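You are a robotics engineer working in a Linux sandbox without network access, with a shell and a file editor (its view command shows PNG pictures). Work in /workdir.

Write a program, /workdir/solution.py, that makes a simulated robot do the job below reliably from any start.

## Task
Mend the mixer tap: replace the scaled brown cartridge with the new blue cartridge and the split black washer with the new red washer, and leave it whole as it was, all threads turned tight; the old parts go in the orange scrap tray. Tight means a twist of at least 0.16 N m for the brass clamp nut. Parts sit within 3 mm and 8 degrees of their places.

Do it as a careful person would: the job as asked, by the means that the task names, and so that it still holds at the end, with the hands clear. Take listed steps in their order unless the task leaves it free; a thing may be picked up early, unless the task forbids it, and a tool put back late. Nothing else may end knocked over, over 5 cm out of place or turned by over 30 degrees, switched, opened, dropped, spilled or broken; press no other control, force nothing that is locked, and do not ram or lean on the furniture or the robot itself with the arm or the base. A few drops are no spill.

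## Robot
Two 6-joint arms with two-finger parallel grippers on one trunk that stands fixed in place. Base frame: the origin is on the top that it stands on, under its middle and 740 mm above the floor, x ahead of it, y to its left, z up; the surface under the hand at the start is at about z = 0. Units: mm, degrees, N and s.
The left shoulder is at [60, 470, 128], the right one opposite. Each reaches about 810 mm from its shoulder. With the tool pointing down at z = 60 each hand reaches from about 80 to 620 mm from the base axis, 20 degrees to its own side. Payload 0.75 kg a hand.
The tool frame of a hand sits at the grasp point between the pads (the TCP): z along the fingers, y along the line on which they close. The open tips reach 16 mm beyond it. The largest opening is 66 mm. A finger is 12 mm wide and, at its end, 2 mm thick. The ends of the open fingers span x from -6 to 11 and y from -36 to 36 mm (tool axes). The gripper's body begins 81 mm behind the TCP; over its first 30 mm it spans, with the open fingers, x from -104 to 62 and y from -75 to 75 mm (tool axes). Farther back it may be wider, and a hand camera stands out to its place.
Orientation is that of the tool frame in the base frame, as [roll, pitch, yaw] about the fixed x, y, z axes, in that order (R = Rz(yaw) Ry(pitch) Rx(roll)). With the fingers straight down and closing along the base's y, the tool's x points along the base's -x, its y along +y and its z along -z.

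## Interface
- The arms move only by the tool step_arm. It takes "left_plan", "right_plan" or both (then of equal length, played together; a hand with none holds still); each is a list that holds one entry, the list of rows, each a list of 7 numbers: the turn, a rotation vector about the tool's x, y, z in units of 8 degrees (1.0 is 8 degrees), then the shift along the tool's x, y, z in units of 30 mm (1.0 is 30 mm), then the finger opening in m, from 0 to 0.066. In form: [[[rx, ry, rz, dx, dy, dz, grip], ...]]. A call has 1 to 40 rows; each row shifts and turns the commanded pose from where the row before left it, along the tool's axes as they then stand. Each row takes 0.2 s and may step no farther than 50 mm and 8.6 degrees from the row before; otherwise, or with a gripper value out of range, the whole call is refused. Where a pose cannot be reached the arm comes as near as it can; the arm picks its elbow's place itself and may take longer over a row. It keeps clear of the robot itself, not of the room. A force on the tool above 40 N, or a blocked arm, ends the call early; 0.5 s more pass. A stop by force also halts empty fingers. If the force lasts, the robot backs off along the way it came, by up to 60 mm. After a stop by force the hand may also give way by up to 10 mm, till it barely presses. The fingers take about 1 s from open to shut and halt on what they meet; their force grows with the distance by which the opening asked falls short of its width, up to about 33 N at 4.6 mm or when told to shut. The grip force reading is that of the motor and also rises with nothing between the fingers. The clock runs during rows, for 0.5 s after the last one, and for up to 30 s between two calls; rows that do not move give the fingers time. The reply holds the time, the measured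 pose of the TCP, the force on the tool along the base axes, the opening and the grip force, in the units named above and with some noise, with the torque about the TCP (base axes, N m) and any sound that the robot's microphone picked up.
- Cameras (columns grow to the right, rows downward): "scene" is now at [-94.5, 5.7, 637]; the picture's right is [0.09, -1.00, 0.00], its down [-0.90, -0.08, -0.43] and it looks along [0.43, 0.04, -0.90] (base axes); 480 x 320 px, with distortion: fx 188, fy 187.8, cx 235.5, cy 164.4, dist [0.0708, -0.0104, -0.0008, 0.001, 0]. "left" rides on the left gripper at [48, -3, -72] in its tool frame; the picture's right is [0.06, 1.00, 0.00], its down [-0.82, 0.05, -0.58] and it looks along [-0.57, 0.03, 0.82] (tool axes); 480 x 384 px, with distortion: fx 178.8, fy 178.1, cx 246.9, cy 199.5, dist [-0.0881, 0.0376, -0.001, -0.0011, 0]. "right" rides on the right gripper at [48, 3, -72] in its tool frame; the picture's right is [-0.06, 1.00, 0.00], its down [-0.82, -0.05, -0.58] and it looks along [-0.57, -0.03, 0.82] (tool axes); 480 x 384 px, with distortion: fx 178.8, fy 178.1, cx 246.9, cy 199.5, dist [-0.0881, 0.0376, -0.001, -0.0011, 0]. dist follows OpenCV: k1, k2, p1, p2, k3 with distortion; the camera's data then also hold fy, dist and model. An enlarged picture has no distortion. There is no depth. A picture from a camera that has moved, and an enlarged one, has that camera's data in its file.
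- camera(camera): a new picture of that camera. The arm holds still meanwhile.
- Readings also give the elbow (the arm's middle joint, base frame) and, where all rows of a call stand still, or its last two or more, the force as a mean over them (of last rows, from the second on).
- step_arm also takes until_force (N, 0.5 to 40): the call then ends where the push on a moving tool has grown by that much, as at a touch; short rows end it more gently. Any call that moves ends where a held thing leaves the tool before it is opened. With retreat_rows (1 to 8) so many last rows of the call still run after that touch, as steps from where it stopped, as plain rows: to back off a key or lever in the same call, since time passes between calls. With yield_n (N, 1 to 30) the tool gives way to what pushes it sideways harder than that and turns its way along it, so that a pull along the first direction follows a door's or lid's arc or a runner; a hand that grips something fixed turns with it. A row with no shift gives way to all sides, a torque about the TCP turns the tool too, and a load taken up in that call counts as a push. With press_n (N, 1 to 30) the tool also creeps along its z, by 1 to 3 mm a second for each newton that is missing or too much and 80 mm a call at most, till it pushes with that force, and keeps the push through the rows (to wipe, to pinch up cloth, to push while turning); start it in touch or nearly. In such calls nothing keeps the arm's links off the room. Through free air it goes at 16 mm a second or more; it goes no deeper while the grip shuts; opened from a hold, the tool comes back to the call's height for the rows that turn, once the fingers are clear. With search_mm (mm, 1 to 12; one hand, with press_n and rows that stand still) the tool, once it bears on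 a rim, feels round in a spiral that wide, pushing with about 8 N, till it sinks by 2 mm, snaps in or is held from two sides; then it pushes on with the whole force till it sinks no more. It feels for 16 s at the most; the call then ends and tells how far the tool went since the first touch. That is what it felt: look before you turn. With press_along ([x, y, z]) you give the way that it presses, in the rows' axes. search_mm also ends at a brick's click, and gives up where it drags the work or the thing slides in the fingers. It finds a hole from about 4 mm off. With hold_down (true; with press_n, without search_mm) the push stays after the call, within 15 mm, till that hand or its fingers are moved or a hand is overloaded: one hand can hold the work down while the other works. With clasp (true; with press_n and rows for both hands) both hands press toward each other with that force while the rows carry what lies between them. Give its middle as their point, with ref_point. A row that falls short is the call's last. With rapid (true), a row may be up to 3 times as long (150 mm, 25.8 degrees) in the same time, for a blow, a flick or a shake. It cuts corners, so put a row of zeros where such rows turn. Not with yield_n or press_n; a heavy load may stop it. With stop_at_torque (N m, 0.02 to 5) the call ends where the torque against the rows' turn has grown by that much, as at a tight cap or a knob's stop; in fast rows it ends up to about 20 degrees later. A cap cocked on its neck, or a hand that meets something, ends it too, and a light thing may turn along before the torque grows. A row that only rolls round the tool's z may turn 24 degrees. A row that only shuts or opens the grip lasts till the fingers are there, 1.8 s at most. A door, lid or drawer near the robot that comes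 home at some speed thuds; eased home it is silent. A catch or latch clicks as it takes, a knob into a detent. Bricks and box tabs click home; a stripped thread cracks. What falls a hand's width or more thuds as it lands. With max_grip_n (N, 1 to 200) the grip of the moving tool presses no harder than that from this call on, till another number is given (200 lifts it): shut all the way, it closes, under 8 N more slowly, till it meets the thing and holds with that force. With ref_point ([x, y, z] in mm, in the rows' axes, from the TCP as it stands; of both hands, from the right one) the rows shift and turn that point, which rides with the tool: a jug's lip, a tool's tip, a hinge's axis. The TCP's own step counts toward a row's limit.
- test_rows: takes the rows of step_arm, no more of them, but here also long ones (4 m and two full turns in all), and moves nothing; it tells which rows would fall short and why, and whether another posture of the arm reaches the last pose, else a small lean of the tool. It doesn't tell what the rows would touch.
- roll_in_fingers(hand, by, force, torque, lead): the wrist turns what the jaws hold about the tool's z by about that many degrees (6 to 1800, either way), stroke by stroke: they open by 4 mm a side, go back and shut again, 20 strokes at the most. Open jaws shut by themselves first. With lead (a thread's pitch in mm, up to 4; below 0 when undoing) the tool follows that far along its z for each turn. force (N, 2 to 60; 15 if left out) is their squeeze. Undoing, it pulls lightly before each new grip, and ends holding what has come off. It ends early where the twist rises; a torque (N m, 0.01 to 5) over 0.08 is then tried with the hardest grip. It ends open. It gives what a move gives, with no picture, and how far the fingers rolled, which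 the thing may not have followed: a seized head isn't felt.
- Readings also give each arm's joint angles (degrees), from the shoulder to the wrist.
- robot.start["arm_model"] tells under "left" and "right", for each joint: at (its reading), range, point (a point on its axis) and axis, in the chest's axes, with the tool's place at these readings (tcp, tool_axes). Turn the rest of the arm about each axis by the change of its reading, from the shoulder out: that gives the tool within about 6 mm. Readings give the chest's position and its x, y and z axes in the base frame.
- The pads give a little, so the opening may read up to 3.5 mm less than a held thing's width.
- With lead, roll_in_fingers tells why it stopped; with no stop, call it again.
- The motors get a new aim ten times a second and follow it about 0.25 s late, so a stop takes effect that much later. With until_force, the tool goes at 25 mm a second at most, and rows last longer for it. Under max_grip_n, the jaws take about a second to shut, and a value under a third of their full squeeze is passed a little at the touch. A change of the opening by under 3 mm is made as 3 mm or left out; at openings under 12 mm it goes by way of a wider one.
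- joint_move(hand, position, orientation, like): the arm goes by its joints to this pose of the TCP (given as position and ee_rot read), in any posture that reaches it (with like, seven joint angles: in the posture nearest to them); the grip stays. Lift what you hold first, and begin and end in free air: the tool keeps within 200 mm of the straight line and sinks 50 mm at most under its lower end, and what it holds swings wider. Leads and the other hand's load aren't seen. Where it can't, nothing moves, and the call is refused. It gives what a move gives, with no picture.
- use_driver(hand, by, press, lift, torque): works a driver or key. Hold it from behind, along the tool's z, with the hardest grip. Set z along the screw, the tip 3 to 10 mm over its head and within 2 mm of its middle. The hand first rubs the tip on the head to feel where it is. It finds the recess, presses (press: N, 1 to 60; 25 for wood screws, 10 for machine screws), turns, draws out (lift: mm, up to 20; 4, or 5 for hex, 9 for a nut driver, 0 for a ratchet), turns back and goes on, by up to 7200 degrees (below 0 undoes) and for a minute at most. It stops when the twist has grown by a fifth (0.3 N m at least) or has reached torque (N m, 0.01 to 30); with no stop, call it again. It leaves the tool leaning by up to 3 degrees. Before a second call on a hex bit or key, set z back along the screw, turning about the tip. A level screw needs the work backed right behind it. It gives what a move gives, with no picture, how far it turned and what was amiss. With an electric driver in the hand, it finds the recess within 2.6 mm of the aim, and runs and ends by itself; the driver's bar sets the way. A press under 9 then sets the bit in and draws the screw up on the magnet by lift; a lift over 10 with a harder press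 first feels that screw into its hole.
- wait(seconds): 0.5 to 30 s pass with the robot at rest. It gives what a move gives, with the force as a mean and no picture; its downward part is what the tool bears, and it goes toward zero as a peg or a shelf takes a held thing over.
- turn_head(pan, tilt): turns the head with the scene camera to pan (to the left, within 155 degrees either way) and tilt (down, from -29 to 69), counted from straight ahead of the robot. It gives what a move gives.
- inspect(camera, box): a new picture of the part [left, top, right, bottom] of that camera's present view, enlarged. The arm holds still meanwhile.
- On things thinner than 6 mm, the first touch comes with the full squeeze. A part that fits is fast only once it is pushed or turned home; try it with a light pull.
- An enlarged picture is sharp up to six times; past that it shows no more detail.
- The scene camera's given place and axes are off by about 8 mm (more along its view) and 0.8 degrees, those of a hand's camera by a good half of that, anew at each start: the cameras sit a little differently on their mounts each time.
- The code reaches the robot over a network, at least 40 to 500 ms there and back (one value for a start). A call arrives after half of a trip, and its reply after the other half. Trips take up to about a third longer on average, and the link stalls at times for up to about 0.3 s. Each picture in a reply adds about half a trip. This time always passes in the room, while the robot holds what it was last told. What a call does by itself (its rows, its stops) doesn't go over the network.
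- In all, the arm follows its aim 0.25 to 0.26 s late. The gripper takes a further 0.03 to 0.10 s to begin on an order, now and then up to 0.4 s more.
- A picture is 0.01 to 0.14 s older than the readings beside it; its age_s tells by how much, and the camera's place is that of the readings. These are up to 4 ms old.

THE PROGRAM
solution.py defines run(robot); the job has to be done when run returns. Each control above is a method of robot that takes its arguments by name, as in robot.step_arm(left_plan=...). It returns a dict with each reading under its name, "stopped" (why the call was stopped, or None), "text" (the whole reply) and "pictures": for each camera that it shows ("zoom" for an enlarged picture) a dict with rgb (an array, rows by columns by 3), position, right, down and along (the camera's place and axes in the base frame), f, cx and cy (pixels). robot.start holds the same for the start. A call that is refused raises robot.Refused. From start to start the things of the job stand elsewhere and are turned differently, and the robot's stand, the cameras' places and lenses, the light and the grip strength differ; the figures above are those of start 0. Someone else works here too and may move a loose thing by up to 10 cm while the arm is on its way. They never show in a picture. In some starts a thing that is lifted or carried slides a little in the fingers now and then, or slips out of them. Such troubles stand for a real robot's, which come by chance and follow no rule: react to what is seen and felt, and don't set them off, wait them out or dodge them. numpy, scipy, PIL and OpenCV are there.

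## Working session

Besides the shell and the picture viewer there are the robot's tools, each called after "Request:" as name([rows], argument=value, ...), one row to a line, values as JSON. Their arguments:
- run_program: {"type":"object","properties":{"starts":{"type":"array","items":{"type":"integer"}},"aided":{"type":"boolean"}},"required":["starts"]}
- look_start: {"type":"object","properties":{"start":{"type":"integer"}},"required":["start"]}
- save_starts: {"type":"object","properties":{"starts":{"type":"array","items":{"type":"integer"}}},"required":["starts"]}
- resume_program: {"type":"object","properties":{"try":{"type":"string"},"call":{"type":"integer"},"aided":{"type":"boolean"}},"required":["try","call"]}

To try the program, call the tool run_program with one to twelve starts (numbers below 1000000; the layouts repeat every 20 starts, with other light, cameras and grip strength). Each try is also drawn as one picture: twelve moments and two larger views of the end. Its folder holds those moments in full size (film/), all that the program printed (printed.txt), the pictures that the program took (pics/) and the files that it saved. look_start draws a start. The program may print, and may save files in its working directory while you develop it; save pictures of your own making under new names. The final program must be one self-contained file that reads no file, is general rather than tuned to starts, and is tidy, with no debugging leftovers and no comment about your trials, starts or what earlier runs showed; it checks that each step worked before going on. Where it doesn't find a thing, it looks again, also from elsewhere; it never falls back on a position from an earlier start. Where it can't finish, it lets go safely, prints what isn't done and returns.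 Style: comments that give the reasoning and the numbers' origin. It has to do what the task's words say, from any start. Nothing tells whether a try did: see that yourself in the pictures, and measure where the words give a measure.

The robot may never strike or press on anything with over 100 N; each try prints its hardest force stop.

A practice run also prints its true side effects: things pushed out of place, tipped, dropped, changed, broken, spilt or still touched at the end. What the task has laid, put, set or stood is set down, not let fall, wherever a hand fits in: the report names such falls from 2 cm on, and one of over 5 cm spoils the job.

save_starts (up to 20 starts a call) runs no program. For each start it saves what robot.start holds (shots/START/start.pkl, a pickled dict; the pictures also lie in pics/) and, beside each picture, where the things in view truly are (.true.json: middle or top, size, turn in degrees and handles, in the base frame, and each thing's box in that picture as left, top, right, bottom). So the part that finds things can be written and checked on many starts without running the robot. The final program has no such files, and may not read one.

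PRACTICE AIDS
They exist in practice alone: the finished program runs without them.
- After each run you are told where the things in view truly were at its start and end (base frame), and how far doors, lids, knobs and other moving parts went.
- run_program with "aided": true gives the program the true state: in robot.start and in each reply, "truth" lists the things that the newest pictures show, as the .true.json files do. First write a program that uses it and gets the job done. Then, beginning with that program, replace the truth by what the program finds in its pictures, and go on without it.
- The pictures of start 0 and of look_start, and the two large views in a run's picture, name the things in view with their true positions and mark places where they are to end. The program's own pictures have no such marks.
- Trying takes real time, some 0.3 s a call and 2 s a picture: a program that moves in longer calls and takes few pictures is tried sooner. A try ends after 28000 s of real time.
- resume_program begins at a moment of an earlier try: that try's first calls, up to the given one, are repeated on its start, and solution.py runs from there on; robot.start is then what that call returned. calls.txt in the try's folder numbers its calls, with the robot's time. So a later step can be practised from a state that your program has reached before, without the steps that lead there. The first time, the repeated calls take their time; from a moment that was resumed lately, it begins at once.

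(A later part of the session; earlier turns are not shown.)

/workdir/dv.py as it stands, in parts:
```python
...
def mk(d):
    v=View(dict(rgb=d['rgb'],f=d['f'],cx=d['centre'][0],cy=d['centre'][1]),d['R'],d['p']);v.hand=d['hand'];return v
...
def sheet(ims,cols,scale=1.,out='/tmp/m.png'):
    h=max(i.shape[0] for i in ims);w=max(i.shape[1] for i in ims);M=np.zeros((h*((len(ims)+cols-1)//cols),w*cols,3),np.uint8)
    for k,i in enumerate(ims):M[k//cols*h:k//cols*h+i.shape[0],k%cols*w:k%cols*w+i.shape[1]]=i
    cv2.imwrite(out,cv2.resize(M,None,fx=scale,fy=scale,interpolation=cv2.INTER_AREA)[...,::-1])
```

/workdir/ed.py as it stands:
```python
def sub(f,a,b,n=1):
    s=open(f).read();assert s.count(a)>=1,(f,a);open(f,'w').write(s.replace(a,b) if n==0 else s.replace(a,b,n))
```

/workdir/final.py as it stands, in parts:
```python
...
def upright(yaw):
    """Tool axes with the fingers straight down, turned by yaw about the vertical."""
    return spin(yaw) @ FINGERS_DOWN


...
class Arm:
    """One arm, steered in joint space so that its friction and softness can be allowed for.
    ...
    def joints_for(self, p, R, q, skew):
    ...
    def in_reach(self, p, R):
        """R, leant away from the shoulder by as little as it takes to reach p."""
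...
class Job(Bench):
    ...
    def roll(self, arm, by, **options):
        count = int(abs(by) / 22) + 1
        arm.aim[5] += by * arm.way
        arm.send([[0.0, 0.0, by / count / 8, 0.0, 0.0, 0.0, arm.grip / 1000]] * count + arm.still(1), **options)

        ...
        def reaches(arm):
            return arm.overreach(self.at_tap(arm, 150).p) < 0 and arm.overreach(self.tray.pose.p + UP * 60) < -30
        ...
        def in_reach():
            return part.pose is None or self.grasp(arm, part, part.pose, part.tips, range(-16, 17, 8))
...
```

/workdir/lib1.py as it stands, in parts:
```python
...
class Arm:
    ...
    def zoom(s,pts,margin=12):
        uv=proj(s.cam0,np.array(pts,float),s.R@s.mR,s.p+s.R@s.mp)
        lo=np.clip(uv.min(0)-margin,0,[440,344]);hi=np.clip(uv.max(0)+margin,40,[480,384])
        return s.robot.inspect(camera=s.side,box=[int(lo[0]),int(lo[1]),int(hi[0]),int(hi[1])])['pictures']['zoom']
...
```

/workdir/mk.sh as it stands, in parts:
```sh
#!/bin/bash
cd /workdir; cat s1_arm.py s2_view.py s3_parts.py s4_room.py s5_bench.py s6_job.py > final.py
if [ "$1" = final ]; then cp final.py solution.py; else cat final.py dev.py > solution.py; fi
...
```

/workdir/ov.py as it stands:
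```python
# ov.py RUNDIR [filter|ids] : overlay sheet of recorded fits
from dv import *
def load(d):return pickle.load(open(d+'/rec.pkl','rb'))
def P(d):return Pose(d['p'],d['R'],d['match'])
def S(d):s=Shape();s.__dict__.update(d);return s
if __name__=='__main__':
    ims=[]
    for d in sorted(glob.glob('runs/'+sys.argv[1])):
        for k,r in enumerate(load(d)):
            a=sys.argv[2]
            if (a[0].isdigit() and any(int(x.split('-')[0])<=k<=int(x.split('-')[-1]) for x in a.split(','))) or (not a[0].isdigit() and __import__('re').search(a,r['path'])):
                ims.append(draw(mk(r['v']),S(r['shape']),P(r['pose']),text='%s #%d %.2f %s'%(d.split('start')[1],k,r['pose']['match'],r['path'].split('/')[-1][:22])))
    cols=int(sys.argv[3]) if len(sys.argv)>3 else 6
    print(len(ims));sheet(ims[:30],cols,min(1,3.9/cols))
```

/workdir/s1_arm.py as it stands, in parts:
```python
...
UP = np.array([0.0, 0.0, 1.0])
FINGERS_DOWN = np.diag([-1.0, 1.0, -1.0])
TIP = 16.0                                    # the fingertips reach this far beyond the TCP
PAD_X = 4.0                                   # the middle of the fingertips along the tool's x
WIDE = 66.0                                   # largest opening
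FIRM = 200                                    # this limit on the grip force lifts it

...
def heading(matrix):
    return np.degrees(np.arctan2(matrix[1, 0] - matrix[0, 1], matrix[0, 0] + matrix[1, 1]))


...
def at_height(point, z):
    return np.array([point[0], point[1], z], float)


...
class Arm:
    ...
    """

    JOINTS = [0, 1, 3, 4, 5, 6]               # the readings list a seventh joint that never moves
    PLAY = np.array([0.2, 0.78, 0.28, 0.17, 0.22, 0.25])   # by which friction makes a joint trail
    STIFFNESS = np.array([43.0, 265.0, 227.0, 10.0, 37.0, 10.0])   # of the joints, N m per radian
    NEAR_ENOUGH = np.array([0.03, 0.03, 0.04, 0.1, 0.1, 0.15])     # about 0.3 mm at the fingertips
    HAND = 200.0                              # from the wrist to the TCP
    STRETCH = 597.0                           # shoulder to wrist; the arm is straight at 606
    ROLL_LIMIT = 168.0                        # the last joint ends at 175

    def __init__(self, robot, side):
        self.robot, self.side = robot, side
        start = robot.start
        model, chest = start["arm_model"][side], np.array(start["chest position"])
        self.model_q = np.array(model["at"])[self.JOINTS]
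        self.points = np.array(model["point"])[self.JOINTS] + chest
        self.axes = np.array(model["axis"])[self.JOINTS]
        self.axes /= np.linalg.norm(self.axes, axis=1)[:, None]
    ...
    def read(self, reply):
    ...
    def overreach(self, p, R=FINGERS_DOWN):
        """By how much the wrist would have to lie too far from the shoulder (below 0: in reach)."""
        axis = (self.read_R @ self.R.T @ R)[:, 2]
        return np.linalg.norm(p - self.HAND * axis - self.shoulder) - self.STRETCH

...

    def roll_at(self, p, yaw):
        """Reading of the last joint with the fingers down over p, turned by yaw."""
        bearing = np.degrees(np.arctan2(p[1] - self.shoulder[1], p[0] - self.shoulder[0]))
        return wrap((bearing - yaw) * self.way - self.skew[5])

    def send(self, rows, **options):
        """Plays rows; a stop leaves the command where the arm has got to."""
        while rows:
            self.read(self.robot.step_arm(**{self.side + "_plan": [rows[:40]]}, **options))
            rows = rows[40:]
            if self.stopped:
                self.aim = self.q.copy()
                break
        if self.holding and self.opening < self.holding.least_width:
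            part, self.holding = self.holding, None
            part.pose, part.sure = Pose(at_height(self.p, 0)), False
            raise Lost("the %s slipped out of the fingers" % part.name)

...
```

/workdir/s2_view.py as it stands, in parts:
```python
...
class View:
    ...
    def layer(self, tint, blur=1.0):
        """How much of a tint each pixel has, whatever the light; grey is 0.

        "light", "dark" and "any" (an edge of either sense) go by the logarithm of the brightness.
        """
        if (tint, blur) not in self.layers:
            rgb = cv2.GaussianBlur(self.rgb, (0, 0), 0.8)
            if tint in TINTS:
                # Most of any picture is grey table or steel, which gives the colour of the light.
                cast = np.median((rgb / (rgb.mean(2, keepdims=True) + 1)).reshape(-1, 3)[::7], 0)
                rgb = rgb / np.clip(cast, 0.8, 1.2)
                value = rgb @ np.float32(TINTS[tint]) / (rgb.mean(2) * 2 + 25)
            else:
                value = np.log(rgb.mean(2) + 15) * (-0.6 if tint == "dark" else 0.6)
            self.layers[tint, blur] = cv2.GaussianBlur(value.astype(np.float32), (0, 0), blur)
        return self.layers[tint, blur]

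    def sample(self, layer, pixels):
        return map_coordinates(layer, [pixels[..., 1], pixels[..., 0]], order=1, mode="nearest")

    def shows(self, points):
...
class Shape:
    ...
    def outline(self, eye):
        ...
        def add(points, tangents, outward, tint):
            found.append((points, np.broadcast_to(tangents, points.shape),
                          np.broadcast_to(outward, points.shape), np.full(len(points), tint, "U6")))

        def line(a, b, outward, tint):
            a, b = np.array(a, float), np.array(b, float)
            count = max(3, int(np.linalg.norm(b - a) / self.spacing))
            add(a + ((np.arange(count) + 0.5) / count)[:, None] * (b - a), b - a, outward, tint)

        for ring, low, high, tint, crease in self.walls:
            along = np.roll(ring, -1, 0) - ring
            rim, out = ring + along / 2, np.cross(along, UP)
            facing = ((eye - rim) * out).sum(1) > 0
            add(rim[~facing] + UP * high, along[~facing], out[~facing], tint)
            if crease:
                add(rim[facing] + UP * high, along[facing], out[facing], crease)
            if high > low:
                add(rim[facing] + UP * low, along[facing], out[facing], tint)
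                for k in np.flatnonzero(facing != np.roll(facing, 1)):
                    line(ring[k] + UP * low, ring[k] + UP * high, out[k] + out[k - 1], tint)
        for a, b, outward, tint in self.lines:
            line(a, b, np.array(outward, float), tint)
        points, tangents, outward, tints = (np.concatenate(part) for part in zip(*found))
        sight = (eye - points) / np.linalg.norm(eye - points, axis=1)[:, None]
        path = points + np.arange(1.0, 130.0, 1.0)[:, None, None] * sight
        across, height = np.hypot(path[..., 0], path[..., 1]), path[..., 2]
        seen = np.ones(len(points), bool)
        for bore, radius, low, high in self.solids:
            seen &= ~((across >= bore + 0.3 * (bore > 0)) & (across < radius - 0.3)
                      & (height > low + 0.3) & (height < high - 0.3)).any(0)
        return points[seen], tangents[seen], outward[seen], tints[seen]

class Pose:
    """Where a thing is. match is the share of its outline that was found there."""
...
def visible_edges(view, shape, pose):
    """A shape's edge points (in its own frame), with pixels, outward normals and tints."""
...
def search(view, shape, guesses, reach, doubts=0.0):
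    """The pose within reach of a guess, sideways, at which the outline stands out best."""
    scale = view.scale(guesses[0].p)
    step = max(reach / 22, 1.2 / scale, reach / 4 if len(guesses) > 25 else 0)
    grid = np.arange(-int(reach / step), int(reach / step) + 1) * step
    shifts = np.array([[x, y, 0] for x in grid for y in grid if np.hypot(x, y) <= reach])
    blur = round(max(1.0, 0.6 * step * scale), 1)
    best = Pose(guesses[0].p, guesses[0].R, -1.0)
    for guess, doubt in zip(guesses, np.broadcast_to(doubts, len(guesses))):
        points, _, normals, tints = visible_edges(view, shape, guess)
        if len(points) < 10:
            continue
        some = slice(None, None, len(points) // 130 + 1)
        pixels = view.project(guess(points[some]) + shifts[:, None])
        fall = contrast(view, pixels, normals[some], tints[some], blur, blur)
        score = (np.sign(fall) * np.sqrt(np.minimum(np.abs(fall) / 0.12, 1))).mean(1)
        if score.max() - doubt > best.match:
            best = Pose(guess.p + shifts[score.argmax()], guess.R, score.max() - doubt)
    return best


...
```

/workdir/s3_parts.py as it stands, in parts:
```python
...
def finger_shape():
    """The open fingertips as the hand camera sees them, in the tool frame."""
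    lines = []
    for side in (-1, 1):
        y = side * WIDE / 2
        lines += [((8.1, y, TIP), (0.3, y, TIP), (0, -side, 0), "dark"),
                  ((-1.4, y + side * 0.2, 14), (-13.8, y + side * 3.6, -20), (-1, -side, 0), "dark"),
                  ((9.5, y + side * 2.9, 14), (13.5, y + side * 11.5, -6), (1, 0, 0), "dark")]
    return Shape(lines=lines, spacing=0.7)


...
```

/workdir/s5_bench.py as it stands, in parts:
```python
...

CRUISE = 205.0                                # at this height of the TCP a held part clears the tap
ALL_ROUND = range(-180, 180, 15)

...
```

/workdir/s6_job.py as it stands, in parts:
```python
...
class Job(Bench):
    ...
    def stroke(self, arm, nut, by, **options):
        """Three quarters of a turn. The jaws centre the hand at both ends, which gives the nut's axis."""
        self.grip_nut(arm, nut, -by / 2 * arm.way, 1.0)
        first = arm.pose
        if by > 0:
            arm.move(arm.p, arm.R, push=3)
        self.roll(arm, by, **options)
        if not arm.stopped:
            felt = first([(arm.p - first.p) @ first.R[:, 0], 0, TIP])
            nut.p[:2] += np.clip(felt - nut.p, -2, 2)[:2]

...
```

```bash
cd /workdir && mkdir -p old/v035 && cp s?_*.py dev.py old/v035/ && python3 - <<'E'
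from ed import sub
# a. fingers
sub('s1_arm.py','PAD_X = 4.0 ','PAD_X = 3.2 ')
sub('s3_parts.py','((8.1, y, TIP), (0.3, y, TIP)','((7.3, y, TIP), (-0.5, y, TIP)')
sub('s3_parts.py','((-1.4, y + side * 0.2, 14), (-13.8,','((-2.2, y + side * 0.2, 14), (-14.6,')
sub('s3_parts.py','((9.5, y + side * 2.9, 14), (13.5,','((8.7, y + side * 2.9, 14), (12.7,')
sub('s6_job.py','-by / 2 * arm.way, 1.0)','-by / 2 * arm.way, 0.2)')
# b. highlights
sub('s2_view.py','''                rgb = rgb / np.clip(cast, 0.8, 1.2)
''','''                cast = np.clip(cast, 0.8, 1.2)
                rgb = np.minimum(rgb / cast, 255 / cast.max())     # a white glint stays white
''')
E
python3 - <<'E'
import sys;sys.path.insert(0,'/workdir')
import os;os.chdir('/workdir')
from ov import *
# the fallen old cartridge of start 13 and parked parts as the scene camera sees them
fs=sorted(glob.glob('runs/031_start13/pics/*zoom.png'))[-9:]
print(fs)
sheet([cv2.imread(f)[...,::-1] for f in fs],3,1)
E
```

```text
['runs/031_start13/pics/322_zoom.png', 'runs/031_start13/pics/324_zoom.png', 'runs/031_start13/pics/328_zoom.png', 'runs/031_start13/pics/332_zoom.png', 'runs/031_start13/pics/335_zoom.png', 'runs/031_start13/pics/338_zoom.png', 'runs/031_start13/pics/342_zoom.png', 'runs/031_start13/pics/347_zoom.png', 'runs/031_start13/pics/351_zoom.png']
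```

View /tmp/m.png

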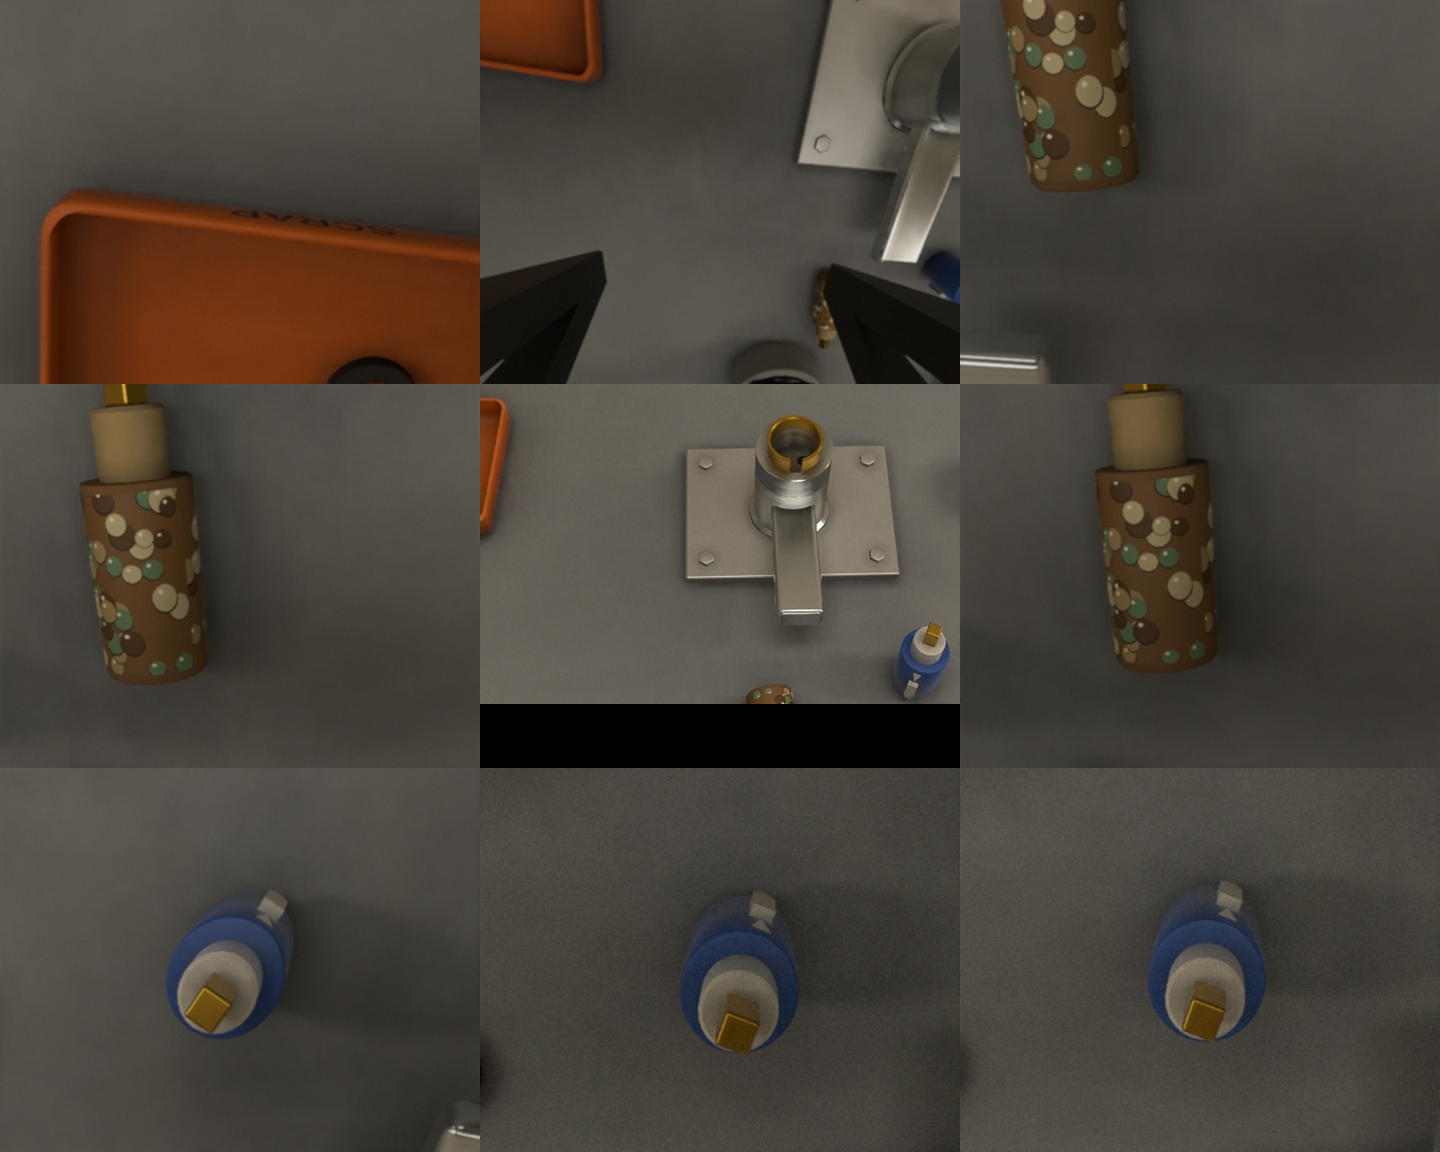

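```bash
cd /workdir && python3 - <<'E'
from ov import *
s=pickle.load(open('shots/12/start.pkl','rb'))
class Rb:start=s
a=Arm(Rb,'right')
for r in (200,300,400,480,520,560,600):
    out=[]
    for z in (20,150,205,270):
        p=np.array([60+r*.7,-470+r*.714,z])
        try:R=a.in_reach(p,upright(0))
        except Exception: continue
        q=a.joints_for(p,R,np.array([45,20,70,0,80,45.]),0);out.append('z%d %s'%(z,q[[1,2,4]].round()))
    print(r,*out)
import re
for d in sorted(glob.glob('runs/03[01]_*')):
    try:R=load(d)
    except Exception:continue
    o=[]
    for nm,pk in(('nut','park:nut'),('shroud','park:shroud'),('handle','park:handle')):
        f=[r for r in R if r['path']==pk+'/see_on_tap:'];g=[r for r in R if r['path']=='fit_%s:/see_on_tap:'%nm]
        if f and g:o.append('%s m%.2f %.2f dz %.1f'%(nm,f[0]['pose']['match'],g[-1]['pose']['match'],g[-1]['pose']['p'][2]-f[0]['pose']['p'][2]))
    cf={}
    for r in R:
        if 'confirm' in r['path'].split('/')[-1] and len(r['shape']['walls'])+0>0 and r['shape']['walls'][0][1]!=81.6:cf.setdefault(r['path'].split(':')[-1][-7:],[]).append(round(r['pose']['match'],2))
    print(d[5:],*o,{k:min(v) for k,v in cf.items()})
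E
```

```text
200 z20 [-13.00 149.00  45.00] z150 [-29.00 132.00  77.00] z205 [-30.00 123.00  88.00] z270 [-29.00 110.00 100.00]
300 z20 [  4.00 129.00  47.00] z150 [ -9.00 115.00  74.00] z205 [-11.00 107.00  84.00] z270 [-11.00  94.00  97.00]
400 z20 [ 19.00 106.00  55.00] z150 [ 9.00 93.00 78.00] z205 [ 8.00 84.00 88.00] z270 [  9.00  71.00 100.00]
480 z20 [32.00 84.00 64.00] z150 [25.00 70.00 85.00] z205 [25.00 59.00 96.00] z270 [ 30.00  38.00 112.00]
520 z20 [40.00 70.00 70.00] z150 [35.00 53.00 92.00] z205 [ 37.00  38.00 104.00] z270 [ 34.00  31.00 106.00]
560 z20 [49.00 52.00 79.00] z150 [ 47.00  31.00 100.00] z205 [41.00 31.00 99.00] z270 [35.00 32.00 95.00]
600 z20 [60.00 31.00 86.00] z150 [48.00 31.00 89.00] z205 [42.00 31.00 87.00] z270 [37.00 32.00 83.00]
031_start10 {'tray': np.float64(0.84)}
031_start11 nut m0.71 0.70 dz 0.4 shroud m0.87 0.85 dz 0.1 handle m1.00 1.00 dz -0.0 {' washer': np.float64(0.98), 'tray': np.float64(0.77), 'rtridge': np.float64(0.77), 'nut': np.float64(0.83), 'shroud': np.float64(0.79), 'handle': np.float64(1.0)}
031_start12 {'tray': np.float64(0.78), 'rtridge': np.float64(0.76), ' washer': np.float64(1.0)}
031_start13 {' washer': np.float64(0.98), 'tray': np.float64(0.86), 'rtridge': 0.0}
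031_start14 nut m0.71 0.70 dz 0.1 shroud m0.85 0.83 dz 0.1 handle m1.00 1.00 dz 0.4 {' washer': np.float64(0.99), 'tray': np.float64(0.77), 'rtridge': np.float64(0.73), 'nut': np.float64(0.86), 'shroud': np.float64(0.69), 'handle': np.float64(1.0)}
031_start15 nut m0.66 0.72 dz -0.1 shroud m0.84 0.79 dz 0.3 handle m1.00 1.00 dz 0.2 {' washer': np.float64(0.94), 'tray': np.float64(0.79), 'rtridge': np.float64(0.73), 'nut': np.float64(0.76), 'shroud': np.float64(0.6), 'handle': np.float64(1.0)}
031_start16 nut m0.65 0.68 dz -0.0 shroud m0.80 0.80 dz -0.2 handle m1.00 1.00 dz 0.8 {' washer': 0.0, 'tray': np.float64(0.78), 'rtridge': np.float64(0.74), 'nut': np.float64(0.75), 'shroud': np.float64(0.55), 'handle': np.float64(1.0)}
031_start17 nut m0.70 0.67 dz 0.0 shroud m0.88 0.79 dz 0.2 handle m1.00 1.00 dz -0.7 {'tray': np.float64(0.76), 'rtridge': np.float64(0.83), ' washer': np.float64(1.0), 'nut': np.float64(0.8), 'shroud': np.float64(0.66), 'handle': np.float64(1.0)}
031_start6 nut m0.75 0.74 dz 0.1 shroud m0.90 0.87 dz 0.0 handle m1.00 1.00 dz 0.3 {'tray': np.float64(0.76), 'rtridge': np.float64(0.77), ' washer': np.float64(1.0), 'nut': np.float64(0.89), 'shroud': np.float64(0.67), 'handle': np.float64(1.0)}
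031_start7 nut m0.72 0.70 dz 0.5 {'tray': np.float64(0.71), 'rtridge': np.float64(0.7), ' washer': np.float64(1.0), 'nut': np.float64(0.85)}
031_start8 nut m0.73 0.63 dz 0.3 shroud m0.86 0.81 dz -0.2 handle m1.00 1.00 dz -0.0 {' washer': np.float64(0.95), 'tray': np.float64(0.71), 'rtridge': np.float64(0.75), 'nut': np.float64(0.8), 'shroud': np.float64(0.79), 'handle': np.float64(0.5)}
031_start9 nut m0.73 0.66 dz 0.1 shroud m0.83 0.80 dz -0.1 handle m1.00 1.00 dz 0.1 {' washer': np.float64(0.96), 'tray': np.float64(0.78), 'rtridge': np.float64(0.74), 'nut': np.float64(0.82), 'shroud': np.float64(0.62), 'handle': np.float64(1.0)}
```

```bash
cd /workdir && python3 - <<'E'
from ed import sub
f='s1_arm.py'
sub(f,'''FIRM = 200 ''','''CRUISE = 205.0                                # at this height of the TCP a held part clears the tap
FIRM = 200 ''')
sub(f,'''    ROLL_LIMIT = 168.0                        # the last joint ends at 175
''','''    # The joints' ranges less a margin; the wrist also stays bent, as it locks up when straight.
    LEAST, MOST = np.array([[-168, -98, 8, -100, 15, -168], [168, 65, 172, 100, 120, 168]])
''')
a=open(f).read();i=a.index('    def roll_at');j=a.index('    def send')
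a=a[:i]+'''    def reaches(self, p, R):
        """Whether the joints get the hand there, and to the cruising height above it."""
        if self.overreach(p, R) > 0:
            return False
        bearing = np.degrees(np.arctan2(p[1] - self.shoulder[1], p[0] - self.shoulder[0]))
        q = np.array([bearing * self.way, 20, 80, 0, 70, (bearing - heading(R @ FINGERS_DOWN)) * self.way])
        for place in (p, at_height(p, CRUISE)):
            q = self.joints_for(place, self.in_reach(place, R), q, self.skew)
            if (q < self.LEAST).any() or (q > self.MOST).any():
                return False
        return True

'''+a[j:]
open(f,'w').write(a)
sub(f,"part.pose, part.sure = Pose(at_height(self.p, 0)), False","part.pose, part.sure, part.on_tap = Pose(at_height(self.p, 0)), False, False")

f='s2_view.py'
sub(f,'''            else:
                value = np.log(rgb.mean(2) + 15) * (-0.6 if tint == "dark" else 0.6)
''','''            else:
                value = np.log(rgb.mean(2) + 15) * (-0.6 if tint == "dark" else 0.6)
            if tint == "rough":
                value = cv2.GaussianBlur(value, (0, 0), 1.0)
                value = cv2.morphologyEx(value, cv2.MORPH_GRADIENT, np.ones((5, 5)))
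                value = cv2.morphologyEx(value, cv2.MORPH_CLOSE, np.ones((15, 15)))
''')
sub(f,'''"light", "dark" and "any" (an edge of either sense) go by the logarithm of the brightness.
''','''"light", "dark" and "any" (an edge of either sense) go by the logarithm of the brightness,
        and "rough" by how much that varies nearby, which sets chrome off from the table.
''')
a=open(f).read();i=a.index('            facing = ((eye - rim)');j=a.index('        for a, b, outward, tint in self.lines')
a=a[:i]+'''            facing = ((eye - rim) * out).sum(1) > 0
            for z, face in ((high, 1), (low, -1))[:1 + (high > low)]:
                end_on = (eye[2] - z) * face > 0
                bounds, folds = facing != end_on, facing & end_on
                outward = out / np.linalg.norm(out, axis=1)[:, None] + UP * face
                add(rim[bounds] + UP * z, along[bounds], outward[bounds], tint)
                if crease:
                    add(rim[folds] + UP * z, along[folds], out[folds], crease)
            if high > low:
                for k in np.flatnonzero(facing != np.roll(facing, 1)):
                    line(ring[k] + UP * low, ring[k] + UP * high, out[k] + out[k - 1], tint)
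'''+a[j:]
open(f,'w').write(a)
sub(f,"step = max(reach / 22, 1.2 / scale, reach / 4 if len(guesses) > 25 else 0)","step = max(1.2 / scale, reach * np.clip(len(guesses) / 400, 1 / 22, 1 / 4))   # bounds the work")
E
grep -n "cap_shape" s3_parts.py s5_bench.py; python3 - <<'E'
import os,sys;os.chdir('/workdir');sys.path.insert(0,'.')
from ov import *
# outlines must be unchanged for upright views: compare with the old code
old={};exec(open('old/v035/s1_arm.py').read()+open('old/v035/s2_view.py').read()+open('old/v035/s3_parts.py').read(),old)
R=load('runs/031_start9')
for r in R[::4]:
    v=mk(r['v']);s=S(r['shape']);p=P(r['pose'])
    so=old['Shape']();so.__dict__.update(r['shape'])
    a=visible_edges(v,s,p);b=old['visible_edges'](v,so,p)
    same=len(a[0])==len(b[0]) and np.abs(a[2]-b[2]).max()
    print(r['path'][-30:],len(a[0]),len(b[0]),same)
E
```

```text
s3_parts.py:32:def cap_shape(radius, height, tint, crease):
s5_bench.py:17:        self.shroud = Part("shroud", cap_shape(25.5, 44.5, "any", None), 25.5, 44.5, 86, 12,
s5_bench.py:19:        self.nut = Part("nut", cap_shape(22.05, 39, "brass", "brass"), 22, 39, 88.5, 9, ("brass", 0.2, 35, 700, 3500))
survey:/check_camera: 181 181 0.0
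park:handle/see_on_tap: 96 96 0.0
park:shroud/see_on_tap: 286 286 0.0
park:nut/see_on_tap: 302 302 0.0
scrap:old washer/see_on_tap: 96 96 0.0
:old washer/confirm:old washer 176 176 0.0
scrap:old washer/put:/in_hand: 149 149 0.0
tridge/stand_by:/put:/in_hand: 288 288 0.0
ge/pick:old cartridge/in_hand: 281 281 0.0
fit_cartridge:/see_on_tap: 68 68 0.0
 cartridge/front_of_cartridge: 32 32 0.0
lide_on:new cartridge/in_hand: 289 289 0.0
:new washer/confirm:new washer 176 176 0.0
:/slide_on:new washer/in_hand: 176 176 0.0
fit_washer:/see_on_tap: 176 176 0.0
fit_nut:/slide_on:nut/in_hand: 300 300 0.0
d/locate:shroud/confirm:shroud 286 286 0.0
roud:/slide_on:shroud/in_hand: 286 286 0.0
fit_handle:/see_on_tap: 95 95 0.0
ndle:/slide_on:handle/in_hand: 96 96 0.0
```

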